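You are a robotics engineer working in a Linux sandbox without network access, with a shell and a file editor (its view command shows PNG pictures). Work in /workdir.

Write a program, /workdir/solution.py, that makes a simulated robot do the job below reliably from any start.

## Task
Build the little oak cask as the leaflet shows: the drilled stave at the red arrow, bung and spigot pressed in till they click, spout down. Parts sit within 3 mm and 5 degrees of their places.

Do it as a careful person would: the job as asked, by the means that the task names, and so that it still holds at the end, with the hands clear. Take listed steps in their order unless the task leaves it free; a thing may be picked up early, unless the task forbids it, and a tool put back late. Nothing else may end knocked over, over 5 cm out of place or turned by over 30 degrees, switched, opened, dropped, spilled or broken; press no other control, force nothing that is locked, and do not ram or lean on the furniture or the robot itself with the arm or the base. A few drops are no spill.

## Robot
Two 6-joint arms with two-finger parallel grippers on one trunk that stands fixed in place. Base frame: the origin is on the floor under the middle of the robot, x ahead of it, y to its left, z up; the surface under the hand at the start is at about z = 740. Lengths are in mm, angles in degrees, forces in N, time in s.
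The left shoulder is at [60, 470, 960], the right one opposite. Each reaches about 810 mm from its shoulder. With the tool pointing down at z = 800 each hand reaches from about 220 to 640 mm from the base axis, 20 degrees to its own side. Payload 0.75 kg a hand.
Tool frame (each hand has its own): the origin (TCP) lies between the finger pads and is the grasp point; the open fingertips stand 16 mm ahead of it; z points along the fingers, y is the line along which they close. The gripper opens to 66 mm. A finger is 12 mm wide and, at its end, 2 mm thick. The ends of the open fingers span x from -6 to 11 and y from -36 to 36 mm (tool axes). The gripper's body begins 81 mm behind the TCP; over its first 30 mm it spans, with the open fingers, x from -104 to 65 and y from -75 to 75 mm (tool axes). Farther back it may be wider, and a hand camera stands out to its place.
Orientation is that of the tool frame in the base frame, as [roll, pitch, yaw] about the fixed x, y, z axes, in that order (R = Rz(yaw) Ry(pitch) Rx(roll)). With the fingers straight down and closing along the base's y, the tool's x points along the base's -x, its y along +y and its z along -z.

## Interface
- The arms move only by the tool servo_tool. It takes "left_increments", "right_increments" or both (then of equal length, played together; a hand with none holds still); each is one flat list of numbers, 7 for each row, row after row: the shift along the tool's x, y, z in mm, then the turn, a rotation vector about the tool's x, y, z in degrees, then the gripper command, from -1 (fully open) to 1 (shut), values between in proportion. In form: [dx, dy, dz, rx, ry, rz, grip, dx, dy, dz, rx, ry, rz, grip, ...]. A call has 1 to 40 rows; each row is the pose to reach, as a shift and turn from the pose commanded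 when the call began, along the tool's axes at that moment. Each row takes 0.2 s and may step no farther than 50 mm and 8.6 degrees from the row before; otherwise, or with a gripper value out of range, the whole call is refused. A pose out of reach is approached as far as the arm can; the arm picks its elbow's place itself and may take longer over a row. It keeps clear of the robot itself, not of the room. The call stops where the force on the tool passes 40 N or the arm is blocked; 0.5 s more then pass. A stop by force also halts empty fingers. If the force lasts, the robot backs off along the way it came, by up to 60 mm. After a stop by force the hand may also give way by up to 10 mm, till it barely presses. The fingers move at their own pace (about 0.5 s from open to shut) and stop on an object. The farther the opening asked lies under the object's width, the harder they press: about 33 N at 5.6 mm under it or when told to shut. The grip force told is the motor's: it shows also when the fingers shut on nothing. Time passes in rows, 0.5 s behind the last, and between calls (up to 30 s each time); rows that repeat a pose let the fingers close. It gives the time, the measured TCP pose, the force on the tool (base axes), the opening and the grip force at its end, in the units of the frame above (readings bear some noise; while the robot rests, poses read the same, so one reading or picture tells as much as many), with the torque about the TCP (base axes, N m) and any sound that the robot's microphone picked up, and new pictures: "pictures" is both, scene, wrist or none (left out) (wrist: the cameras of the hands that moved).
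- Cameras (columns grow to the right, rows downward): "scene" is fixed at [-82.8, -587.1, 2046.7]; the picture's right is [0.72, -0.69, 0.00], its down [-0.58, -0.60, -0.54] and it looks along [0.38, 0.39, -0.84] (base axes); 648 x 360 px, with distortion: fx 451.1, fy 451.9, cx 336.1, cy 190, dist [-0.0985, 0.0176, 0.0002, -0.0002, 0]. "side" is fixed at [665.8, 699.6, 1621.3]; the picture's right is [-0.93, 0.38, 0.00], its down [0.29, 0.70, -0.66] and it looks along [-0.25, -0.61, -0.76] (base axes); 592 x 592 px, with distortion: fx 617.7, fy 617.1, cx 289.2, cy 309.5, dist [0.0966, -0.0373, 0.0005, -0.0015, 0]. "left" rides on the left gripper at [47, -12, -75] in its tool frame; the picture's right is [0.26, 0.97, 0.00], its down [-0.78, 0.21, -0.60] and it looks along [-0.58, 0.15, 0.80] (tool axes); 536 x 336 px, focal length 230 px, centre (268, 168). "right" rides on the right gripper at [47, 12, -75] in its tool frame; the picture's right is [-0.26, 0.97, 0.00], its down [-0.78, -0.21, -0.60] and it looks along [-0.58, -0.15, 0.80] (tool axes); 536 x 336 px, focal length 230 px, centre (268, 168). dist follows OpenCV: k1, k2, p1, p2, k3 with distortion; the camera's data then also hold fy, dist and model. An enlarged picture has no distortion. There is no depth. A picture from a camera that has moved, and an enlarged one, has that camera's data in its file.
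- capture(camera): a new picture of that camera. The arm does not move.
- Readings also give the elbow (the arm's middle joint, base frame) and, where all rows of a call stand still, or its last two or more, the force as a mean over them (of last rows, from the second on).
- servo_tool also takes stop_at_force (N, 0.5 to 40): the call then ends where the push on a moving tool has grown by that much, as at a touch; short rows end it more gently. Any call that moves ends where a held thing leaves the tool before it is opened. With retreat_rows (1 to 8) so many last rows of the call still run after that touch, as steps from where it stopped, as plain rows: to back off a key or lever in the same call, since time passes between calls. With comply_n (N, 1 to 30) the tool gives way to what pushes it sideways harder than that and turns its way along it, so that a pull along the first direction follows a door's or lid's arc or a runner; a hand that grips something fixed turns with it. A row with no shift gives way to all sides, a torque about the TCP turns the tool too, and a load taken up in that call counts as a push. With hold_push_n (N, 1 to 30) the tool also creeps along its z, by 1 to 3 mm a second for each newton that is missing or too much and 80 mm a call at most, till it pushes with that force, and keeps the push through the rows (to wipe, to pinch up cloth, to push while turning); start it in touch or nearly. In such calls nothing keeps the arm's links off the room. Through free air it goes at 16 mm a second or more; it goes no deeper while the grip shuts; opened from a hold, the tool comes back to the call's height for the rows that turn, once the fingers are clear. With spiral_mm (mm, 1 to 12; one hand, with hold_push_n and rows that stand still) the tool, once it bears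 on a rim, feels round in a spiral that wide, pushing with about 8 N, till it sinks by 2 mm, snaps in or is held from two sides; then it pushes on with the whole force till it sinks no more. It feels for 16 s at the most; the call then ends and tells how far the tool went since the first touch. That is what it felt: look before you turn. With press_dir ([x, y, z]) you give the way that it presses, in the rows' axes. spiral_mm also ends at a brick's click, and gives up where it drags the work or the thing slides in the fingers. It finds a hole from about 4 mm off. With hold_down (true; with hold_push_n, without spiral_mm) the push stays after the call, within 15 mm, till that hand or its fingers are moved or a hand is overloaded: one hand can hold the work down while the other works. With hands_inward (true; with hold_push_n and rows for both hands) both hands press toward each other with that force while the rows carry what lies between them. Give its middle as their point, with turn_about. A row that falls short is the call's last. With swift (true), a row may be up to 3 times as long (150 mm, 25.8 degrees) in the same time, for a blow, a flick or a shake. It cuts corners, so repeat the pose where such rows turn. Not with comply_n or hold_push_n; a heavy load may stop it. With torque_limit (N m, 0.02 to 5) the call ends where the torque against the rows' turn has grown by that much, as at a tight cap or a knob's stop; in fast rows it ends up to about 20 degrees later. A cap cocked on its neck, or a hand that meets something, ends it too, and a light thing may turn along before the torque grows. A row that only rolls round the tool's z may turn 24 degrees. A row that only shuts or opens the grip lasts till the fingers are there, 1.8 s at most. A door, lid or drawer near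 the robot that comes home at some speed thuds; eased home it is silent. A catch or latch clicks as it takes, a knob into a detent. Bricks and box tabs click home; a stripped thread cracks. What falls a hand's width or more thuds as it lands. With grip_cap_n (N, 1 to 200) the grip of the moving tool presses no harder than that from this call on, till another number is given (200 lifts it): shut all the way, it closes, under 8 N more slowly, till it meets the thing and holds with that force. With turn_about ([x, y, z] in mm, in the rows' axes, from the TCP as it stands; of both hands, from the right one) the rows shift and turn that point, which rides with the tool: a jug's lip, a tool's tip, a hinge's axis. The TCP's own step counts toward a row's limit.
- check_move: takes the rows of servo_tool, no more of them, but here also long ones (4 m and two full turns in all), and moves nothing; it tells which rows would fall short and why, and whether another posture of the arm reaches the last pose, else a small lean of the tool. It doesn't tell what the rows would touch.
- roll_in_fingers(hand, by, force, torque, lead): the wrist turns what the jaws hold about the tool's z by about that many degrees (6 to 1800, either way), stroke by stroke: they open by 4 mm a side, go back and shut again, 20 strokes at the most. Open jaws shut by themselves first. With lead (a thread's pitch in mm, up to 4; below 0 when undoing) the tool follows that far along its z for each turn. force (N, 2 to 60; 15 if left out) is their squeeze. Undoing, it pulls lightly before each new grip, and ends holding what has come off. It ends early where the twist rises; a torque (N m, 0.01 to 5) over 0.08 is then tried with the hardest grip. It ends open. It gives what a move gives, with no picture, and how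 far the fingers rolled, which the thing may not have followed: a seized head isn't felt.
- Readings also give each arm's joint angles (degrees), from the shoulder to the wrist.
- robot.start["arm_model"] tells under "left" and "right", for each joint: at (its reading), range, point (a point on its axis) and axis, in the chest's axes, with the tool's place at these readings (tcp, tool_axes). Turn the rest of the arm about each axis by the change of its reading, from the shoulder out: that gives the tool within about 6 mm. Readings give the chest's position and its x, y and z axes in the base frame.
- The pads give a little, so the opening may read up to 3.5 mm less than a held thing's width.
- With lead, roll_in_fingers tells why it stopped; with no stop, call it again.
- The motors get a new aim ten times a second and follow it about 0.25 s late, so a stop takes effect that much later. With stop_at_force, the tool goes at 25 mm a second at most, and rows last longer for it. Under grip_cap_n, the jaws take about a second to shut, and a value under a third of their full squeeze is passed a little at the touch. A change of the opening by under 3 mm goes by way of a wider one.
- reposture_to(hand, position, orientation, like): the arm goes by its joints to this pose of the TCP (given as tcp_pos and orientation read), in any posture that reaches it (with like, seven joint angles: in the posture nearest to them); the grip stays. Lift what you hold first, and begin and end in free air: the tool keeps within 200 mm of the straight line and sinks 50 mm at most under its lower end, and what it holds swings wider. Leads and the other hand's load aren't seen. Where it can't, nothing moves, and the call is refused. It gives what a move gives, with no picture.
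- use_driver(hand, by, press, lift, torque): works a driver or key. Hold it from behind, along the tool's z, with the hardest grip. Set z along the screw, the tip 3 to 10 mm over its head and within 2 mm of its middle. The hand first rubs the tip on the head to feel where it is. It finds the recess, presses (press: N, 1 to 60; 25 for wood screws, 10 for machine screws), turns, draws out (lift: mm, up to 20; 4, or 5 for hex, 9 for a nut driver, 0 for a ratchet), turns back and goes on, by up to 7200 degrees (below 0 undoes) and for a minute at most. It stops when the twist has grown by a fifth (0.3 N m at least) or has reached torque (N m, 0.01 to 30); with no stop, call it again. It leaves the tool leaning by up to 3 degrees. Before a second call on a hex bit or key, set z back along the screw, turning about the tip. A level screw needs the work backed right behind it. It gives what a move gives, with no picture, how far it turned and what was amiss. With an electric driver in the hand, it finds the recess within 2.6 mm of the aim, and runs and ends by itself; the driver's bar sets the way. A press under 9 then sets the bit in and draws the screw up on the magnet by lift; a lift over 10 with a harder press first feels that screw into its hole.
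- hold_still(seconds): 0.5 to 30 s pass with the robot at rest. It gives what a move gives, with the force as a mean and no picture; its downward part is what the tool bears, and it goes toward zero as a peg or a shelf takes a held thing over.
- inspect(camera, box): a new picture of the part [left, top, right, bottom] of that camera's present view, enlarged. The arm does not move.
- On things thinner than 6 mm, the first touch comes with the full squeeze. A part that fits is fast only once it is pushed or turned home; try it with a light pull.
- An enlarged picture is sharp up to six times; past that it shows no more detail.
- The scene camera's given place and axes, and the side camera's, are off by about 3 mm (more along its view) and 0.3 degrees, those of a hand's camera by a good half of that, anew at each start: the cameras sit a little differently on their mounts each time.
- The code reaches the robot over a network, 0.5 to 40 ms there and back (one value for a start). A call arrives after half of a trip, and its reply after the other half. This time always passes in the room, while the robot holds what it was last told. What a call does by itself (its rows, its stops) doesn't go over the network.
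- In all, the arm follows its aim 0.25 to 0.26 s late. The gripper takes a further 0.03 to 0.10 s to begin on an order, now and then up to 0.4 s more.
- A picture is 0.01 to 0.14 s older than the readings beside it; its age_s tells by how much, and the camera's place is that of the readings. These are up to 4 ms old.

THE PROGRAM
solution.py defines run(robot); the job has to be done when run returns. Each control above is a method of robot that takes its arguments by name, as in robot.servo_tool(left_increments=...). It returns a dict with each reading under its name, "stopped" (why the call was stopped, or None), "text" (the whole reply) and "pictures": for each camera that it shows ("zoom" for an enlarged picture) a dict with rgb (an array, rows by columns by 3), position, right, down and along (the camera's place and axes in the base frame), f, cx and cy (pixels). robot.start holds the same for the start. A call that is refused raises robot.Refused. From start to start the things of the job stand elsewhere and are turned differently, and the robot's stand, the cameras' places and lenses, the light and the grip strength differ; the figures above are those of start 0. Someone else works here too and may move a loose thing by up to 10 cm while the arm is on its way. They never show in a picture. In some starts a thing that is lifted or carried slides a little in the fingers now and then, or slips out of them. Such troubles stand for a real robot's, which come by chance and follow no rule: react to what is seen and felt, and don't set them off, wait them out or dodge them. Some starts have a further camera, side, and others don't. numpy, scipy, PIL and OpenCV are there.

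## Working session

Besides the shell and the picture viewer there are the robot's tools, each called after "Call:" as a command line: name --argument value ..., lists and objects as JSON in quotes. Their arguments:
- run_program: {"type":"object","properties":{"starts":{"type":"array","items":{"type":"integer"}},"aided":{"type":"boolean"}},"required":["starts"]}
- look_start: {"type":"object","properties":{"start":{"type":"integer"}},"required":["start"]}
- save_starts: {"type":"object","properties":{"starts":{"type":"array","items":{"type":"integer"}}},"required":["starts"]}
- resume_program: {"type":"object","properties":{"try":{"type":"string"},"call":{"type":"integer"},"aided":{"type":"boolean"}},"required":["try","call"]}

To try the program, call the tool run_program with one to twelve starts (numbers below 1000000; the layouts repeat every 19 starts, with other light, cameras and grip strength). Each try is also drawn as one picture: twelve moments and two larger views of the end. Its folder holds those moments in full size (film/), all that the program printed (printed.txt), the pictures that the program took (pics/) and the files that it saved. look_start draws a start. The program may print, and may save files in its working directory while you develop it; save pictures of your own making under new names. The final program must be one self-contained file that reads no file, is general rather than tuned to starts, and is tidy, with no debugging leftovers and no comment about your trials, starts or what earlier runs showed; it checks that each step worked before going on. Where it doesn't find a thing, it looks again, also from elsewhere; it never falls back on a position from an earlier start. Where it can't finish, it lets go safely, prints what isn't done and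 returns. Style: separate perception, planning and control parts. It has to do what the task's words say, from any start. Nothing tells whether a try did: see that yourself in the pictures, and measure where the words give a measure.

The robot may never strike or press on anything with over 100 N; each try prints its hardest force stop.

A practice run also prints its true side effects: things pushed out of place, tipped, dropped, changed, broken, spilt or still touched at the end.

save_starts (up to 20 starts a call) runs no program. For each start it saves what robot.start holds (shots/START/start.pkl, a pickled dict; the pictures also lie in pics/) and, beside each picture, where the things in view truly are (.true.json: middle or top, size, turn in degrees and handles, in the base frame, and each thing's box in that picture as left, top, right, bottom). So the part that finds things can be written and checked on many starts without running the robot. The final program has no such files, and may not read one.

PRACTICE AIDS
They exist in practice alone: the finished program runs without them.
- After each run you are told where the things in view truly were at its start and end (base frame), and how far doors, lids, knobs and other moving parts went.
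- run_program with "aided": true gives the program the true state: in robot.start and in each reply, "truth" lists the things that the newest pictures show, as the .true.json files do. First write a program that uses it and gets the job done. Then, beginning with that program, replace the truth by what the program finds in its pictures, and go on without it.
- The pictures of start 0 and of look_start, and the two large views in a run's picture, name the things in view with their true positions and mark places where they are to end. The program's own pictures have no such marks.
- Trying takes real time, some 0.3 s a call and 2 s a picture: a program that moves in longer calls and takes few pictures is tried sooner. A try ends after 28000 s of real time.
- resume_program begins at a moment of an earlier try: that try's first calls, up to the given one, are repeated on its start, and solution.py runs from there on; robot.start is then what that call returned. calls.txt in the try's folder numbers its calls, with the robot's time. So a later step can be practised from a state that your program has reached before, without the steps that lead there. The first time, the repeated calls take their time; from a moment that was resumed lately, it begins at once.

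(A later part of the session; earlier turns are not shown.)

```bash
cd /workdir && cat src/j_skills.py src/k_job.py dev/rec.py dev/mk.sh dev/lg.sh; cat tmp/e2.py
```

```text
# ======================================================================================
# Control: taking a part up, passing it on and seating it.
# ======================================================================================

IN_A_NEW_GRIP = doubt([2.5, 1.2, 2.5], 4.5)
AFTER_A_CARRY = doubt([1.2, 0.4, 1.2], [1, 2, 1])
AFTER_A_TOUCH = doubt([0.4, 0.2, 0.4], [0.3, 0.6, 0.3])


class Hands:
    def __init__(self, eyes, grips):
        self.eyes, self.grips, self.mover, self.world = eyes, grips, eyes.mover, eyes.world
        self.random = np.random.default_rng(4)

    def grip_on(self, thing):
        """The grip by which a part is held now."""
        hand = thing.holder
        return Grip(inv(thing.pose) @ self.world.tool(hand), self.world.opening[hand] + 1.5, hand=hand)

    def _close_on(self, thing, grip):
        """Come to a grip from a stand-off, looking on the way, and shut the fingers."""
        hand, mover = grip.hand, self.mover

        def tool_at(distance):
            tool = thing.pose @ grip.pose
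            return pose(distance * (-tool[:3, 2] if grip.way_out is None else grip.way_out)) @ tool

        mover.go_to(hand, tool_at(STAND_OFF), FULL_OPENING)
        planned = thing.pose
        self.world.loosen(thing, doubt(1.5, 1.5))
        if not self.eyes.look(hand, [thing], sure=CLEARLY)[1]:
            raise Lost(thing)
        if np.any(np.array(gap(planned @ grip.pose, thing.pose @ grip.pose)) > (4, 5) if not thing.holder else 0):
            raise Setback(f"the {thing.name} has shifted")
        mover.slide(hand, tool_at(22), opening=grip.opening)
        self.eyes.look(hand, [thing])
        if gap(tool_at(22), self.world.tool(hand))[0] > 2.5:
            mover.land(hand, tool_at(40), tool_at(22))
        mover.slide(hand, tool_at(0), pace=8, in_touch=True)
        width = mover.grip(hand, SHUT)
        if not min(grip.width - 5, 5) < width < max(grip.width + 5, 42 * (grip.family < 0)):
            mover.grip(hand, grip.opening)
            mover.slide(hand, tool_at(STAND_OFF))
            raise Setback(f"the fingers didn't get hold of the {thing.name}")

    def take(self, thing, grip):
        hand, world = grip.hand, self.world
        self._close_on(thing, grip)
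        askew = np.abs(grip.pose[:3, 1]).max() < 0.999 and grip.family < 0
        world.put(thing, thing.pose, IN_A_NEW_GRIP + askew * doubt(2, 8), hand)
        self.mover.slide(hand, pose(30 * Z) @ world.tool(hand), pace=8)
        self.make_sure_of(thing)

    def make_sure_of(self, thing):
        """Measure how a part sits in the hand."""
        if not self.eyes.look(thing.holder, [thing], sure=CLEARLY, samples=5000)[1]:
            if not self.eyes.study(thing, OTHER[thing.holder], 1):
                raise Lost(thing)

    def pass_on(self, thing, taker, meeting):
        """Give a part from the hand that holds it to the other."""
        giver, world, mover = thing.holder, self.world, self.mover
        mover.go_to(giver, meeting @ inv(thing.pose) @ world.tool(giver))
        world.loosen(thing, AFTER_A_CARRY)
        self._close_on(thing, replace(taker, opening=taker.width + 18))
        opening = world.opening[giver] + 16
        mover.grip(giver, opening)
        world.put(thing, thing.pose, IN_A_NEW_GRIP, taker.hand)
        mover.slide(giver, world.tool(giver) @ pose(-STAND_OFF * Z))
        if not self.eyes.look(giver, [thing], sure=CLEARLY)[1]:
            self.make_sure_of(thing)
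        else:
            self.eyes.look(taker.hand, [thing])

    def seat(self, thing, seat, placing):
        """Line a held part up with its seat by sight, lead it in and let it go."""
        hand, world, mover, eyes = thing.holder, self.world, self.mover, self.eyes
        host = None if seat.host is world.kit else seat.host

        def tool_at(height, aside=0):
            return seat.at(height, aside) @ placing.spin @ inv(thing.pose) @ world.tool(hand)

        def height():
            eyes.watch(thing, apply(thing.pose, seat.tip), host)
            return seat.miss(thing)[0]

        mover.go_to(hand, tool_at(seat.engage + 20, 1))
        world.loosen(thing, AFTER_A_CARRY)
        later = [body for tool in (tool_at(placing.short), pose(STAND_OFF * placing.way_out) @ tool_at(placing.short))
                 for body in arm_bodies(hand, *world.reach(hand, world.posture(hand, tool)), placing.opening)]
        if not eyes.study(thing, OTHER[hand], 2, apply(thing.pose, seat.tip), host, later):
            raise Lost(thing)
        mover.land(hand, tool_at(seat.engage + 20, 1), tool_at(seat.engage + 6, 0.4))
        height()
        for attempt in range(8):
            stray = pose(np.cross(seat.at(0)[:3, :3] @ seat.way, self.random.normal(size=3)) * 0.6 * (attempt > 2))
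            mover.land(hand, tool_at(seat.engage + 13, 1), stray @ tool_at(seat.engage + 2),
                       stray @ tool_at(max(seat.engage - 7, placing.short - 1)), in_touch=True)
            world.loosen(thing, AFTER_A_TOUCH)
            if height() < seat.engage - 3:
                break
            mover.slide(hand, tool_at(seat.engage + 6), pace=6, in_touch=True)
        else:
            mover.slide(hand, tool_at(seat.engage + 20, 1))
            raise Setback(f"the {thing.name} doesn't go in")
        mover.slide(hand, tool_at(placing.short - 1), pace=4, in_touch=True)
        if seat.clicks:
            height()
            for force in (12, 20, 28):
                if mover.push(hand, seat.at(0)[:3, :3] @ seat.way, force):
                    break
        else:
            mover.ease(hand)
        height()
        mover.grip(hand, placing.opening)
        world.put(thing, seat.at(0) @ placing.spin, doubt([1.5, 1.5, 3], 2))
        mover.slide(hand, pose(STAND_OFF * placing.way_out) @ world.tool(hand))
        height()
        thing.seated = True


# ======================================================================================
# The job, in the leaflet's order.
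# ======================================================================================

STAVE_ORDER = (0, 36, -36, 72, -72, 108, -108, 144, -144)


class Job:
    def __init__(self, robot):
        self.world = World(robot.start)
        self.planner = Planner(self.world)
        self.grips = GripPlanner(self.planner)
        self.mover = Mover(robot, self.planner)
        self.eyes = Eyes(self.mover)
        self.hands = Hands(self.eyes, self.grips)
        self.shunned = []

    def steps(self):
        """Each part's name and its seat."""
        kit = self.world.kit
        yield "stick", Seat(kit, pose(-15 * Z), -Z, 0 * Z, 15)
        for slot in (TAP_SLOT, *STAVE_ORDER):
            yield ("tap stave" if slot == TAP_SLOT else "stave",
                   Seat(kit, turn(slot * Z) @ pose(SLOT_RADIUS * X), -Z, -TENON_LENGTH * Z, TENON_LENGTH,
                        (0, 4, 7), 14 * X * (slot not in (TAP_SLOT, 0))))
        for name, (_, _, ledge) in zip(HOOPS, STAVE_STEPS):
            drop = STAVE_HEIGHT - ledge
            yield name, Seat(kit, pose(ledge * Z), -Z, 0 * Z, drop, tuple(drop - np.array([14, 11, 8, 6, 4.5])))
        yield "lid", Seat(kit, pose(STAVE_HEIGHT * Z), -Z, -8 * Z, 8)
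        yield "bung", Seat(self.named("lid"), pose(23 * Z), -Z, -15 * Z, 15, clicks=True)
        yield "spigot", Seat(self.named("tap stave"), pose(TAP_HOLE) @ turn(180 * Z), X, 13 * X, 13, clicks=True)

    def named(self, name):
        return next((thing for thing in self.world.things if thing.name == name), None)

    def fetch(self, name, seat):
        world, grips = self.world, self.grips
        if name == "tap stave" and not any(thing.name == name for thing in world.things):
            self.eyes.find_tap_stave()
        loose = [thing for thing in world.things if thing.name == name and not thing.seated]
        if not loose:
            self.eyes.take_stock(USUAL_ZONES[name], [name], 6)
            return
        lasts = grips.ways_to_seat(loose[0], seat)
        for thing in sorted(loose, key=lambda thing: (grips.is_pinned(thing), -thing.centre[2])):
            if not grips.ways_to_take(thing, lasts, self.shunned):
                continue
            hand = "left" if thing.centre[1] > 0 else "right"
            world.loosen(thing, doubt(1.5, 1.5))
            views = self.eyes.study(thing, hand, 1)
            if not views:
                raise Lost(thing)
            if "stave" in name:
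                self.eyes.check_ends(thing, views)
            plan = grips.chain(thing, grips.ways_to_take(thing, lasts, self.shunned), lasts)
            if plan:
                self.shunned.append(thing.pose @ plan[1].pose)
                return self.hands.take(thing, plan[1])
        raise Setback(f"no {name} can be gripped")

    def advance(self, name, seat):
        """Bring the part of this step one stage nearer to its seat."""
        held = [thing for thing in self.world.things if thing.holder]
        if not held:
            return self.fetch(name, seat)
        thing = held[0]
        grip = self.hands.grip_on(thing)
        placing = self.grips.placings(grip.hand, thing, [grip], seat)[0]
        if placing:
            return self.hands.seat(thing, seat, placing)
        plan = self.grips.chain(thing, [grip], self.grips.ways_to_seat(thing, seat))
        if not plan:
            raise Setback(f"no way to pass the {name} on")
        self.hands.pass_on(thing, *plan[2:])

    def build(self):
        if len(self.world.things) == 1:
            self.eyes.get_bearings()
            self.eyes.survey()
        for number, (name, seat) in enumerate(self.steps()):
            setbacks = 0
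            while sum(thing.seated for thing in self.world.things) <= number:
                try:
                    self.advance(name, seat)
                except Setback as setback:
                    print(setback)
                    setbacks += 1
                    if setbacks > 5:
                        return
                    self.recover(setback)

    def recover(self, setback):
        world = self.world
        lost = [setback.thing] if isinstance(setback, Lost) and not setback.thing.holder else []
        for thing in [thing for thing in world.things if thing.holder]:
            if world.opening[thing.holder] < 4 and thing.name not in HOOPS:
                lost.append(thing)
        for thing in lost:
            place = apply(inv(world.kit.pose), thing.centre)[:2]
            world.forget(thing)
            self.eyes.take_stock(np.clip(place + [[-150], [150]], *WORK_SPACE[:, :2]), [thing.name], 5)


def run(robot):
    Job(robot).build()


# ---- development only: logging, recording and checkpoints
import os,pickle,time,glob,json,traceback,resource,builtins
CFG=json.load(open('/workdir/dev/cfg.json'))
np.set_printoptions(precision=2,suppress=True,linewidth=200)
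_S=dict(n=0,calls=0,clock=0,depth=0);_LOG=open('log.txt','a');_MOV=open('moves.txt','a')
def log(*a): builtins.print(f"{_S['calls']:4d} {_S['clock']:6.1f} {time.process_time():5.0f} "+' '*_S['depth'],*a,file=_LOG,flush=True)
def print(*a): log('PRINT',*a)
class Proxy:
    def __init__(s,r,start): s.r,s.start,s.Refused=r,start,r.Refused
    def __getattr__(s,k):
        def f(**kw):
            _S['calls']+=1;o=getattr(s.r,k)(**kw);_S['clock']=o.get('clock',_S['clock'])
            if o.get('stopped'):log('STOPPED',k,o['stopped'])
            if 'hold_push_n' in kw:log('PUSH',o['text'].replace('\n',' ; ')[:900])
            for l in o['text'].split('\n'):
                if 'sound' in l or 'heard' in l or 'click' in l or 'thud' in l:log('SOUND',l[:200])
            return o
        return f
def _short(a):
    if isinstance(a,Body):return f"{a.name}@{apply(inv(_J.world.kit.pose),a.centre).round()}"
    if isinstance(a,Grip):return f"G({a.hand},w{a.width:.0f},o{a.opening:.0f},c{a.cost:.1f},f{a.family},p{apply(a.pose,PAD).round()},y{a.pose[:3,1].round(2)},z{a.pose[:3,2].round(2)})"
    if isinstance(a,Placing):return f"P(c{a.cost:.1f},s{a.short},o{a.opening:.0f})"
    if isinstance(a,Seat):return f"S({azimuth(a.goal[:3,3]):.0f})"
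    if isinstance(a,(str,int,float)):return str(a)
    return '.'
def trace(cls,*names):
    for name in names:
        def wrap(f,name=name):
            def g(self,*a,**k):
                log(name,*map(_short,a));_S['depth']+=1
                try:return f(self,*a,**k)
                finally:_S['depth']-=1
            return g
        if hasattr(cls,name):setattr(cls,name,wrap(getattr(cls,name)))
trace(Hands,'take','pass_on','seat','press','drag','lay_down','push_home');trace(Eyes,'study','take_stock','find_tap_stave');trace(Job,'recover')
_pic=Driver.picture
def _picture(self,camera,around=None):
    _flush();v=_pic(self,camera,around);_S['n']+=1;_S['view']=(self.world,camera,v,_S['n'],[]);return v
Driver.picture=_picture
def _flush():
    if _S.get('view'):
        w,name,v,n,notes=_S.pop('view')
        log(f'v{n} {name} f{v.focal:.0f}',*notes)
        if CFG.get('save',1):
            d=dict(name=name,rgb=cv2.imencode('.jpg',v.rgb,[1,96])[1],f=v.focal,c=v.middle+.5,pose=_S.pop('vpose',v.pose),occ=[(b.name,'palm' if b.shape is PALM else 'limb' if b.shape is LIMB else [k for k in FINGERS if FINGERS[k] is b.shape][0],b.pose) for b in v.occluders],things=_S.pop('things',None) or [(t.name,t.pose,t.holder) for t in w.things],tag='')
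            pickle.dump(d,open(f'v{n:03d}.pkl','wb'))
_loc=locate
def locate(*a,**k):
    _S['fit']=_loc(*a,**k);return _S['fit']
_meas=World._measure
def _measure(self,name,view,body,*a):
    before=inv(self.camera(name))@body.pose;r=_meas(self,name,view,body,*a);f=_S['fit']
    if _S.get('view'):
        d=body.shape.twist(before,inv(self.camera(name))@body.pose) if r else np.zeros(6)
        _S['view'][4].append(f"| {body.name[:5]} {'' if r else 'NO '}{f.score:.0f}/{f.share:.2f}/{f.lead:.0f}"+(f" d{norm(d[:3]):.1f},{norm(d[3:]):.1f}" if r else ''))
        _S['things']=[(t.name,t.pose,t.holder) for t in self.things]
    return r
World._measure=_measure
_miss=Seat.miss
def _m(self,thing):
    _flush();r=_miss(self,thing);rel=inv(self.at(0))@thing.pose
    log('miss',np.array(r),'tip',apply(rel,self.tip)-self.tip,'rot',rotvec(rel),'sd',np.sqrt(np.diag(_J.world.doubt_between(thing,self.tip,self.host))));return r
Seat.miss=_m
_pl=Driver._play
def _play(self,hand,aims,**o):
    _flush();r=_pl(self,hand,aims,**o);R=self.reply
    builtins.print(json.dumps([_S['calls'],hand,self.aim_is_known[hand],*[np.round(x,3).tolist() for x in (self.aim[hand],self.world.joints[hand],R[hand+'_force'],R[hand+'_wrist_torque'],R[hand+'_gripper_width'])]]),file=_MOV,flush=True);return r
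Driver._play=_play
_fo=Driver.follow
def _follow(self,hand,path,*a,**k):
    q0=self.world.joints[hand];r=_fo(self,hand,path,*a,**k);path=np.atleast_2d(path)
    builtins.print(json.dumps([_S['calls'],hand,np.round(q0,3).tolist(),np.round(path,3).tolist(),np.round(self.world.joints[hand],3).tolist(),np.round(self.world.joints[OTHER[hand]],3).tolist()]),file=_PAT,flush=True)
    if not r or np.abs(self.world.joints[hand]-path[-1]).max()>3:log('SHORT',hand,self.world.joints[hand]-path[-1],self.reply['text'].replace('\n',' ; ')[:420])
    return r
Driver.follow=_follow;_PAT=open('paths.txt','a')
def cheat(eyes):
    w=eyes.world
    for n,p in pickle.load(open('/workdir/dev/cheat.pkl','rb'))[int(os.getcwd().split('start')[-1])%19]:w.add(n,KINDS[n].shape,w.kit.pose@p,doubt(2,2))
    eyes.planner.unseen_height=12
if CFG.get('cheat'):Eyes.survey=cheat
_gr=Driver.grip
def _grip(self,hand,opening):
    r=_gr(self,hand,opening);log('grip',hand,round(opening,1),'->',r,'F',self.reply[hand+'_force']);return r
Driver.grip=_grip
_add=World.add
def _a(self,name,*a):
    t=_add(self,name,*a);log('add',_short(t));return t
World.add=_a
_fg=World.forget
def _f(self,t):log('forget',_short(t));_fg(self,t)
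World.forget=_f
_adv=Job.advance
def _advance(self,name,seat):
    _flush();w,m=self.world,self.mover
    ck=dict(start=m.robot.start,S={k:_S[k] for k in('n','calls','clock')},w={k:v for k,v in vars(w).items() if k not in('things','kit')},things=[{k:v for k,v in vars(t).items() if k!='shape'} for t in w.things],
        m={k:v for k,v in vars(m).items() if k not in('robot','world','planner','reply','lag')},lag={h:vars(m.lag[h]) for h in HANDS},unseen=self.planner.unseen_height,j={k:v for k,v in vars(self).items() if isinstance(v,(list,dict,int))})
    st=ck.pop('start')
    if not os.path.exists('start.pkl'):pickle.dump(st,open('start.pkl','wb'))
    ck['tcp']=[m.reply[h+'_tcp_pos'] for h in HANDS]
    pickle.dump(ck,open(f"ck{_S['calls']:04d}.pkl",'wb'));log('== CK',name,_short(seat),'seated',sum(t.seated for t in w.things))
    if sum(t.seated for t in w.things)>=CFG.get('stop',99):raise StopIteration
    return _adv(self,name,seat)
Job.advance=_advance
def run(robot):
    global _J
    ck=None
    if CFG.get('resume'):
        ck=pickle.load(open(CFG['resume'],'rb'));start=pickle.load(open(os.path.dirname(CFG['resume'])+'/start.pkl','rb'))
    _J=J=Job(Proxy(robot,start if ck else robot.start))
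    if ck:
        w=J.world;vars(w).update(ck['w']);_S.update(ck['S']);vars(J.mover).update(ck['m']);vars(J).update(ck['j']);J.planner.unseen_height=ck['unseen'];w.things=[]
        for h in ck.get('lag',()):vars(J.mover.lag[h]).update(ck['lag'][h])
        for d in ck['things']:
            t=w.kit if d['name']=='kit' else Thing(d['name'],LEAFLET if d['name']=='leaflet' else KINDS[d['name']].shape,0);vars(t).update(d);w.things.append(t)
        log('resumed',ck['tcp'],[robot.start.get(h+'_tcp_pos') for h in HANDS])
        if 'left_tcp_pos' in robot.start:J.mover._take(robot.start)
    try:
        if CFG.get('exp'):exec(open(CFG['exp']).read(),globals());experiment(J)
        else:J.build()
    except StopIteration:pass
    except Exception:log(traceback.format_exc());builtins.print('EXC',traceback.format_exc()[-300:])
    _flush();log('END',resource.getrusage(0).ru_maxrss//1024,'MB');builtins.print('seated',sum(t.seated for t in J.world.things),'cpu',round(time.process_time()))
#!/bin/bash
cd /workdir; echo "${1:-{\}}" > dev/cfg.json; cat src/*.py dev/rec.py > solution.py; python -c "import ast;ast.parse(open('solution.py').read())"; cat dev/cfg.json
#!/bin/bash
# brief log of a run
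grep -E "== CK|PRINT|miss|grip |take |pass_on|STOPPED|SOUND|PUSH|Traceback|Error|File |END|SHORT|recover|press|lay_down|drag|forget" $1/log.txt | cut -c1-${2:-170}
def experiment(J):
    w,m,E=J.world,J.mover,J.eyes;E.get_bearings();E.survey();rnd=np.random.default_rng(int(os.getcwd().split('start')[-1]))
    seat=Seat(w.kit,turn(180*Z)@pose(SLOT_RADIUS*X),-Z,-14*Z,14,(0,));t=J.named('tap stave')
    lasts=[g for g in J.grips.ways_to_seat(t,seat) if g.cost<1];fam={(g.hand,g.family) for g in lasts}
    E.study(t,'left',1)
    fs=[g for g in J.grips.ways_to_take(t,lasts) if (g.hand,g.family) in fam and g.cost<.8];g=fs[rnd.integers(len(fs))]
    J.hands.take(t,g);h=g.hand
    m.slide(h,pose(25*Z)@w.tool(h))
    at=lambda a,b=0:seat.at(a,b)@inv(t.pose)@w.tool(h)
    m.go_to(h,at(40));w.loosen(t,AFTER_A_CARRY)
    E.study(t,OTHER[h],2,apply(t.pose,seat.tip),None,[b for tool in(at(0),) for b in arm_bodies(h,*w.reach(h,w.posture(h,tool)),30)])
    def tip():return (apply(inv(w.kit.pose)@t.pose,seat.tip)-apply(seat.goal,seat.tip))
    def builtin(mm):
        row=[0]*6+[1];m._take(m.robot.servo_tool(**{h+'_increments':row*3},hold_push_n=10,spiral_mm=mm,press_dir=(-Z@w.tool(h)[:3,:3]).tolist()));m.aim[h]=w.joints[h];m.aim_is_known[h]=False
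    def own(off,over,R,turns):
        q0=w.posture(h,pose(off)@at(16));q1=w.posture(h,pose(off)@at(14-over));lead=m.lag[h].lead(np.clip((q1-q0)/.15,-1,1))
        s=np.linspace(0,1,34);r=R*np.minimum(np.sqrt(s/.85),(1-s)/.15)
        q=w.posture(h,pose(off+r[:,None]*heading(360*turns*s))@at(14-over))
        m._play(h,np.vstack([np.linspace(m.aim[h],q1+lead,6),q+lead]))
    for k in range(30):
        off=heading(rnd.uniform(0,360))*rnd.uniform(1,3.5);mode='ABCDE'[k%5]
        m.land(h,at(29),at(18));
        if k%3==0 or mode in'BD':w.loosen(t,AFTER_A_TOUCH);E.look(OTHER[h],[t],np.vstack([spots_on(t,apply(t.pose,seat.tip),60),ball(apply(t.pose,seat.tip),55)]))
        m.land(h,at(29),pose(off)@at(16));e0=tip();t0=_S['clock']
        if mode=='A':builtin(5)
        if mode=='B':own(off,4,7,3)
        if mode=='C':builtin(9)
        if mode=='D':own(off,8,10,3.5)
        if mode=='E':m.slide(h,pose(off)@at(-2),pace=4,in_touch=True)
        log('TRIAL',mode,'off',off[:2],'e0',e0,'end',tip(),'t',round(_S['clock']-t0,1))
        if not m.follow(h,J.planner.line(h,[pose((32-tip()[2])*Z)@w.tool(h)]),6,in_touch=True):log('stuck')
        if tip()[2]<20:m.follow(h,J.planner.line(h,[pose((32-tip()[2])*Z)@w.tool(h)]),6,in_touch=True)
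        m.regain_aim(h)
```

```bash
cd /workdir && ls runs runs/018* | head -60; for d in runs/018*; do echo $d; grep -h TRIAL $d/log.txt | cut -c18-150; done 2>/dev/null | head -120
```

```text
runs:
002_start0
003_start0
004_start0
005_start0
006_start0
007_start0
007_start17
008_start0
009_start0
009_start1
009_start2
009_start3
009_start4
009_start5
010_start13
010_start3
011_start0
011_start1
011_start14
011_start15
011_start16
011_start2
011_start4
011_start6
011_start7
011_start9
012_start1
012_start4
013_start0
014_start0
015_start0
016_start0
017_start0
017_start1
017_start2
017_start3
018_start0
018_start1
018_start3
018_start9

runs/018_start0:
calls.txt
film
film.png
log.txt
moves.txt
paths.txt
pics
printed.txt
solution.py
v001.pkl
v002.pkl
v003.pkl
v004.pkl
v005.pkl
v006.pkl
v007.pkl
v008.pkl
runs/018_start0
  TRIAL A off [-0.14  1.09] e0 [-2.79 -1.63 16.07] end [ 0.25 -8.92 -0.36] t 18.5
  TRIAL B off [3.02 0.31] e0 [ 3.36 -1.48 19.09] end [ 5.01 -3.96 14.04] t 8.6
  TRIAL C off [ 2.15 -1.31] e0 [ 4.48 -1.55 18.33] end [  5.37 -10.48  12.45] t 17.8
  TRIAL D off [-0.3  -2.34] e0 [-2.2  -4.63 15.32] end [-0.92 -1.67 -0.2 ] t 8.5
  TRIAL E off [ 2.79 -1.21] e0 [ 4.46 -1.03 19.22] end [ 6.24 -7.23 13.22] t 2.0
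  TRIAL A off [3.14 0.05] e0 [ 3.24  0.57 16.79] end [ 4.02 -7.34 11.55] t 17.7
  TRIAL B off [2.76 0.59] e0 [ 2.1   0.56 14.55] end [ 4.   -2.66 12.96] t 8.6
  TRIAL C off [1.42 2.82] e0 [ 2.3   1.64 19.13] end [ 0.8  -2.57 10.67] t 17.9
  TRIAL D off [-1.69 -0.45] e0 [-2.26 -1.69 16.52] end [-1.22  0.2  -1.01] t 8.5
  TRIAL E off [-0.95  0.5 ] e0 [-2.54 -1.71 14.6 ] end [-0.58  0.24 -0.38] t 1.7
  TRIAL A off [1.9  1.88] e0 [ 3.03  3.51 16.35] end [ 7.39 -2.24 12.67] t 17.7
  TRIAL B off [-1.53 -2.03] e0 [-1.8  -4.54 15.96] end [-0.6  -3.14 13.  ] t 8.5
  TRIAL C off [-2.6   2.33] e0 [-2.06  1.04 18.28] end [ 2.82 -5.74 -0.86] t 18.5
  TRIAL D off [ 2.69 -0.33] e0 [ 2.28 -1.12 17.56] end [ 9.05 -3.13 14.1 ] t 8.6
  TRIAL E off [-1.59 -2.21] e0 [ 0.04 -2.69 18.22] end [ 2.74 -7.04 13.32] t 1.9
  TRIAL A off [-1.02  0.86] e0 [ 0.14 -0.3  17.57] end [-0.24 -3.6  13.16] t 17.7
  TRIAL B off [-0.41 -2.28] e0 [-1.74 -1.55 17.73] end [ 2.97 -5.32 13.36] t 8.5
  TRIAL C off [-0.82  2.06] e0 [ 0.78  1.59 15.23] end [ 1.01 -1.7   0.36] t 3.6
  TRIAL D off [ 2.56 -2.13] e0 [ 3.13 -1.79 15.05] end [ 8.23 -5.84 14.35] t 8.6
  TRIAL E off [-1.52  1.89] e0 [-1.83  0.76 16.73] end [ 2.21 -4.58 13.52] t 1.7
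  TRIAL A off [-1.08  2.24] e0 [-1.25  2.71 16.85] end [-0.72 -1.55  1.44] t 18.6
  TRIAL B off [-1.04  1.68] e0 [-0.08  2.38 15.84] end [0.66 1.56 6.83] t 8.5
  TRIAL C off [ 1.21 -1.  ] e0 [ 1.14 -1.54 17.13] end [ 6.31 -4.69 14.13] t 17.7
  TRIAL D off [-0.87 -0.85] e0 [-0.67 -0.78 15.33] end [ 3.27 -3.09 14.15] t 8.5
  TRIAL E off [ 1.47 -2.58] e0 [ 1.37 -3.15 16.97] end [ 3.78 -7.83 13.8 ] t 1.8
  TRIAL A off [0.21 3.18] e0 [-0.73  2.94 15.39] end [-0.67 -3.3   1.36] t 18.3
  TRIAL B off [1.72 0.66] e0 [ 1.84 -0.77 18.11] end [ 3.58 -1.83 13.21] t 8.6
  TRIAL C off [1.25 1.72] e0 [ 2.44  2.25 16.4 ] end [ 1.77 -2.17  0.36] t 3.5
  TRIAL D off [ 0.45 -1.51] e0 [-0.09 -2.8  16.71] end [ 2.92 -6.65 13.51] t 8.5
  TRIAL E off [1.9  0.65] e0 [ 2.33  0.94 14.88] end [ 5.26 -2.8  13.88] t 1.7
runs/018_start1
  TRIAL A off [ 1.3  -0.42] e0 [ 1.84 -1.77 17.09] end [-0.21 -1.56 -1.43] t 18.2
  TRIAL B off [ 1.69 -0.56] e0 [ 1.77 -2.78 19.51] end [ 0.72 -0.74  8.81] t 8.6
  TRIAL C off [-2.72  1.42] e0 [-2.    1.96 13.75] end [ 7.04 -1.39 -0.75] t 7.7
  TRIAL D off [-2.    1.28] e0 [ 0.67  0.88 15.38] end [ 0.59  1.34 11.42] t 8.6
  TRIAL E off [2.84 0.5 ] e0 [ 2.45  0.03 15.49] end [11.68 -1.57 11.55] t 1.6
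  TRIAL A off [-1.77 -0.43] e0 [-1.13 -1.   16.73] end [-2.06 -7.54  9.96] t 13.9
  TRIAL B off [ 0.42 -1.71] e0 [ 0.58 -2.26 15.65] end [ 0.05 -0.22  7.88] t 3.7
  TRIAL C off [-1.28  0.38] e0 [-1.68 -0.54 15.09] end [  1.89  -3.06 -47.54] t 12.5
  TRIAL D off [-1.24  0.86] e0 [-2.47  1.3  13.74] end [-3.04  9.85 -8.89] t 8.5
  TRIAL E off [-0.22  2.87] e0 [-0.71  3.38 14.75] end [-0.39  3.26 -0.77] t 1.8
  TRIAL A off [-0.42  2.17] e0 [-0.86  3.47 15.25] end [  6.52   4.46 -48.05] t 12.5
  TRIAL B off [ 3.38 -0.41] e0 [ 2.43 -0.33 16.08] end [ 1.35 -2.49  5.14] t 8.5
  TRIAL C off [-0.37 -2.32] e0 [ 0.11 -3.45 18.34] end [ -0.7   -0.05 -64.29] t 12.5
  TRIAL D off [-0.24  1.38] e0 [ 1.54  1.97 16.74] end [-1.65  9.71 -8.09] t 8.5
  TRIAL E off [ 2.25 -0.43] e0 [ 2.12 -0.42 15.22] end [ 2.92  1.78 -1.78] t 1.7
  TRIAL A off [1.91 1.7 ] e0 [ 1.48  3.07 12.74] end [  5.91   9.17 -66.89] t 12.5
  TRIAL B off [ 0.42 -2.5 ] e0 [ 0.   -1.18 13.28] end [-1.49 -3.98  6.  ] t 8.5
  TRIAL C off [ 0.95 -0.55] e0 [ 0.32 -1.11 14.65] end [  3.81   6.36 -65.82] t 12.5
  TRIAL D off [-2.11 -0.38] e0 [-3.22  0.2  15.2 ] end [-3.08  6.6  -6.18] t 8.5
  TRIAL E off [2.41 0.99] e0 [ 3.38  0.8  16.49] end [ 4.   -0.3  -0.93] t 1.5
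  TRIAL A off [ 1.49 -1.98] e0 [ 1.21 -2.88 15.98] end [ -1.     1.49 -65.54] t 12.5
  TRIAL B off [-0.2   3.09] e0 [ 0.54  4.15 13.59] end [-2.05  3.86  3.29] t 8.6
  TRIAL C off [-2.27 -0.14] e0 [-4.06  1.16 12.91] end [ -0.04  -1.51 -49.83] t 12.5
  TRIAL D off [ 0.03 -1.37] e0 [-0.14 -1.34 14.17] end [-0.84  6.43 -5.84] t 8.5
  TRIAL E off [ 1.15 -2.45] e0 [ 1.54 -2.6  14.9 ] end [ 1.82 -3.15 -1.04] t 1.5
  TRIAL A off [ 0.34 -1.44] e0 [ 0.33 -0.89 15.99] end [ -0.31   1.59 -66.32] t 12.6
  TRIAL B off [ 0.48 -1.4 ] e0 [-1.13  1.07 14.87] end [-0.91 -2.42  6.33] t 8.6
  TRIAL C off [2.74 1.54] e0 [ 2.28  1.8  14.52] end [  5.63   7.55 -64.73] t 12.5
  TRIAL D off [ 2.05 -2.44] e0 [ 1.3  -1.07 13.1 ] end [-0.15  3.89 -8.8 ] t 8.6
  TRIAL E off [-1.66  0.3 ] e0 [-3.05  0.42 15.03] end [-2.31 -0.59 -0.57] t 2.0
runs/018_start3
runs/018_start9
  TRIAL A off [-0.57  2.44] e0 [-0.49  2.22 13.67] end [23.12  0.62 -1.42] t 17.5
  TRIAL B off [ 0.48 -2.75] e0 [ 1.36 -5.14 20.64] end [-2.36 -2.79 -0.32] t 8.6
  TRIAL C off [ 2.72 -1.6 ] e0 [ 2.73 -3.66 17.93] end [-11.76 -15.4  -10.9 ] t 13.7
  TRIAL D off [ 0.93 -0.52] e0 [ 0.02 -1.02 15.21] end [ 2.31  5.86 -6.01] t 8.5
  TRIAL E off [-2.04  0.85] e0 [-0.52 -0.08 15.92] end [-0.58  0.24 -0.95] t 1.6
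  TRIAL A off [0.93 0.4 ] e0 [ 0.39  1.5  16.  ] end [  1.77   2.26 -65.29] t 12.5
  TRIAL B off [ 1.68 -3.02] e0 [ 2.92 -3.24 16.69] end [-0.97 -1.8  -2.67] t 8.5
  TRIAL C off [ 0.39 -1.75] e0 [-1.44  0.28 13.6 ] end [ -0.25  -3.33 -63.72] t 12.6
  TRIAL D off [-0.48 -1.68] e0 [ 0.87 -2.36 18.33] end [ 0.69  5.17 -3.41] t 8.6
  TRIAL E off [-0.1 -1.7] e0 [ 1.15 -1.31 18.16] end [-0.04 -1.68 -1.73] t 1.7
  TRIAL A off [ 0.71 -3.4 ] e0 [-0.36 -3.53 14.86] end [  1.57  -9.73 -59.83] t 12.5
  TRIAL B off [ 3.2  -0.28] e0 [ 2.43  0.1  16.04] end [ 2.27  1.56 -0.53] t 8.6
  TRIAL C off [ 2.37 -1.44] e0 [ 3.12 -2.9  17.39] end [  4.08   0.53 -64.78] t 12.6
  TRIAL D off [-3.12 -1.11] e0 [-3.64 -0.39 18.34] end [-2.94  4.54 -6.55] t 8.6
  TRIAL E off [1.63 1.03] e0 [ 2.15  0.17 17.24] end [ 2.69  0.63 -0.6 ] t 1.7
  TRIAL A off [-1.73 -1.36] e0 [-1.98 -0.79 18.39] end [ -1.75  -0.11 -62.86] t 12.6
  TRIAL B off [ 0.4  -1.43] e0 [-0.97 -1.95 16.87] end [-1.84  0.98 -2.26] t 8.6
  TRIAL C off [1.22 0.5 ] e0 [ 2.08  0.09 16.06] end [  2.91   2.3  -65.6 ] t 12.5
  TRIAL D off [ 1.3  -0.31] e0 [ 0.67  0.34 14.12] end [ 4.01  4.81 -1.35] t 8.5
  TRIAL E off [0.29 1.92] e0 [ 1.11  1.1  15.44] end [ 1.72  1.73 -1.04] t 1.6
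  TRIAL A off [-2.11 -2.07] e0 [-1.6  -1.47 17.51] end [ -1.74  -3.14 -62.07] t 12.6
  TRIAL B off [2.93 1.58] e0 [ 2.97  1.9  13.43] end [-0.14  2.76 -0.06] t 8.5
  TRIAL C off [ 0.14 -1.8 ] e0 [-2.2   0.41 14.  ] end [ -0.7   -2.1  -64.09] t 12.5
  TRIAL D off [0.93 2.31] e0 [ 0.72  1.36 15.94] end [ 1.3   8.59 -6.73] t 8.5
  TRIAL E off [-1.38 -0.94] e0 [-0.94 -0.26 15.88] end [-0.52 -0.72 -0.88] t 1.5
  TRIAL A off [1.41 2.55] e0 [ 1.69  2.55 16.38] end [  4.91  -1.97 -46.5 ] t 12.5
  TRIAL B off [-1.4  -2.65] e0 [-2.02 -2.44 18.92] end [-3.82 -1.12  1.07] t 8.5
  TRIAL C off [0.53 2.76] e0 [ 0.22  3.1  18.02] end [  3.39  -1.43 -45.66] t 12.5
  TRIAL D off [0.91 0.46] e0 [ 0.38  0.69 15.12] end [ 1.73  7.07 -4.36] t 8.6
  TRIAL E off [1.27 2.67] e0 [ 1.5   2.9  15.72] end [ 1.59  4.17 -2.23] t 1.9
```

```bash
cd /workdir && cat dev/lib.py dev/draw.py dev/ck.py dev/fake.py; ls pics tmp | head -80; grep -hE "v[0-9]+ (left|right) f1[0-9]{3}.*(stave|tap)" runs/017_start2/log.txt | head -30
```

```text
import os
os.environ['OPENBLAS_NUM_THREADS']='1'
import glob,pickle,time,sys,json
exec(compile(''.join(open(f).read() for f in sorted(glob.glob('/workdir/src/*.py'))),'/workdir/tmp/all.py','exec'))
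open('/workdir/tmp/all.py','w').write(''.join(open(f).read() for f in sorted(glob.glob('/workdir/src/*.py'))))
np.set_printoptions(precision=2,suppress=True,linewidth=170)
exec(open('/workdir/dev/draw.py').read())
def truth(s):
    out={}
    for f in glob.glob(f'/workdir/shots/{s%19}/pics/*.true.json'):
        for t in json.load(open(f))['things']: out[t['name'],tuple(t['centre'])]=t
    return list(out.values())
def true_base(s):
    return [np.array(t['centre'][:2]+[789.5])-[-160,243,0] for t in truth(s) if t['name']=='charred stick'][0]
def draw(v,bodies,sc=2,col=(0,255,0),im=None,others=(),occ=True):
    if im is None: im=cv2.resize(v.rgb[:,:,::-1],None,fx=sc,fy=sc,interpolation=cv2.INTER_CUBIC)
    if not occ: v=copy.copy(v);v.occluders=[]
    for b in bodies:
        o=Outline(v,b,[x for x in [*bodies,*others] if x is not b])
        for u in (v.project(apply(b.pose,o.points))+.5)*sc-.5:
            cv2.circle(im,(int(round(u[0]*16)),int(round(u[1]*16))),11,col,-1,cv2.LINE_AA,4)
    return im
def wire(v,bodies,sc=2,col=(0,255,255),im=None):
    if im is None: im=cv2.resize(v.rgb[:,:,::-1],None,fx=sc,fy=sc,interpolation=cv2.INTER_CUBIC)
    for b in bodies:
        for s in b.shape.solids:
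            P=apply(b.pose,s.corners);u=(v.project(P)+.5)*sc-.5;d=(P-v.eye)@v.pose[:3,2]
            for a,c,_,_ in s.edges:
                if min(d[a],d[c])>5 and np.abs(u[[a,c]]).max()<2e4:cv2.line(im,tuple(u[a].round().astype(int).tolist()),tuple(u[c].round().astype(int).tolist()),col,1,cv2.LINE_AA)
    return im
def sheet(ims,nc,name='/workdir/tmp/m.png',labels=None):
    h=max(i.shape[0] for i in ims);w=max(i.shape[1] for i in ims);M=np.zeros(((len(ims)+nc-1)//nc*h,nc*w,3),np.uint8)
    for k,i in enumerate(ims):
        i=np.ascontiguousarray(i);cv2.putText(i,str(labels[k] if labels else k),(3,14),0,0.5,(255,255,0),1);M[k//nc*h:k//nc*h+i.shape[0],k%nc*w:k%nc*w+i.shape[1]]=i
    cv2.imwrite(name,M)
def load_view(f):
    d=pickle.load(open(f,'rb'))
    v=View(dict(rgb=cv2.imdecode(d['rgb'],1),f=d['f'],cx=d['c'][0],cy=d['c'][1]),d['pose'],[Body(n,{'palm':PALM,'limb':LIMB,**FINGERS}[k],p) for n,k,p in d['occ']]);v.d=d;return v
def plot(series,size=(330,260)):
    im=np.full((size[1],size[0],3),255,np.uint8);P=np.vstack([np.c_[x,y] for x,y in series]);lo,hi=P.min(0),P.max(0)
    for (x,y),col in zip(series,[(200,0,0),(0,0,220),(0,150,0),(0,0,0)]*5):
        u=((np.c_[x,y]-lo)/(hi-lo+1e-9)*[size[0]-30,-(size[1]-40)]+[15,size[1]-20]).astype(np.int32)
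        cv2.polylines(im,[u],False,col,1,cv2.LINE_AA)
        for p in u:cv2.circle(im,tuple(p.tolist()),2,col,-1)
    cv2.putText(im,f'x {lo[0]:.2f}..{hi[0]:.2f} y {lo[1]:.2f}..{hi[1]:.2f}',(20,size[1]-4),0,0.42,(0,0,0),1);return im
# load a checkpoint offline (needs dev/lib.py)
def load_ck(f):
    ck=pickle.load(open(f,'rb'));start=pickle.load(open(os.path.dirname(f)+'/start.pkl','rb'))
    class R: pass
    r=R();r.start=start;J=Job(r);w=J.world;vars(w).update(ck['w']);vars(J.mover).update(ck['m']);vars(J).update(ck['j']);J.planner.unseen_height=ck['unseen'];w.things=[]
    for h in ck.get('lag',()):vars(J.mover.lag[h]).update(ck['lag'][h])
    for d in ck['things']:
        t=w.kit if d['name']=='kit' else Thing(d['name'],LEAFLET if d['name']=='leaflet' else KINDS[d['name']].shape,0);vars(t).update(d);w.things.append(t)
    return J
def moves(run): return [[np.array(x) if isinstance(x,list) else x for x in json.loads(l)] for l in open(run+'/moves.txt')]
# an offline world for a layout, from the truth (needs dev/lib.py)
def fake_world(s):
    st=pickle.load(open(f'/workdir/shots/{s}/start.pkl','rb'));w=World(st);base=true_base(s)
    w.kit.anchor=pose(base);w._refresh();T={t['name']:t for t in truth(s)};sp=doubt(1,1)
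    w.joints=dict(REST)
    run=glob.glob(f'/workdir/runs/01[013]_start{s}')[0];d=pickle.load(open(run+'/v009.pkl','rb'))['things']
    w.add('leaflet',LEAFLET,w.kit.pose@inv(d[0][1])@d[1][1],sp)
    w.add('stick',STICK,w.kit.pose@pose(STICK_HOLDER),sp);w.add('spigot',SPIGOT,w.kit.pose@pose(SPIGOT_REST),sp)
    for g,t in zip(pickle.load(open(f'/workdir/dev/gt{s}.pkl','rb')),[t for t in truth(s) if 'stave' in t['name']]):
        n='tap stave' if t['name']=='tap stave' else 'stave';w.add(n,KINDS[n].shape,w.kit.pose@g,sp)
    for n,m in [(n,n) for n in HOOPS]+[('lid','cask lid'),('bung','cork bung')]:
        if m in T:
            sh=KINDS[n].shape;R=turn(T[m]['yaw']*Z)@turn((T[m]['tilt'] if n=='bung' else 0)*X)
            w.add(n,sh,pose(np.array(T[m]['centre'])+(Z*2 if n in HOOPS and T[m]['tilt'] else 0))@R@pose(-sh.centre),sp)
    return w
def load_run(run,idx):
    V=[load_view(f'{run}/v{k:03d}.pkl') for k in idx if os.path.exists(f'{run}/v{k:03d}.pkl')]
    for v in V:
        b=inv(v.d['things'][0][1]);v.pose=b@v.pose;v.occluders=[Body(o.name,o.shape,b@o.pose) for o in v.occluders]
    return V,[Body('kit',KIT,np.eye(4)),Body('leaflet',LEAFLET,b@v.d['things'][1][1])]
pics:

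tmp:
a.py
all.py
an.py
an2.py
an3.py
d1.py
d2.py
d3.py
d4.py
d5.py
d6.py
d7.py
d8.py
d9.py
e1.py
e2.py
exp.py
k1.py
k2.py
k3.py
leaf.py
leaf2.py
m.png
o1
o2
p1.py
p2.py
reg0.pkl
reg1.pkl
reg2.pkl
reg3.pkl
reg5.pkl
reg9.pkl
s1.py
s2.py
s3.py
s4.py
scene0.png
scene1.png
side0.png
side1.png
sides.png
t1.py
t10.py
t11.py
t2.py
t3.py
t4.py
t5.py
t6.py
t7.py
t8.py
t9.py
 251  559.9   159   v121 right f1030 | kit 37/0.55/37 d1.0,0.2 | stave 24/0.66/24 d0.4,0.2
 510  999.4   244  v216 right f1081 | kit 10/0.43/10 d0.6,0.1 | stave 93/0.66/9 d2.0,3.6
```

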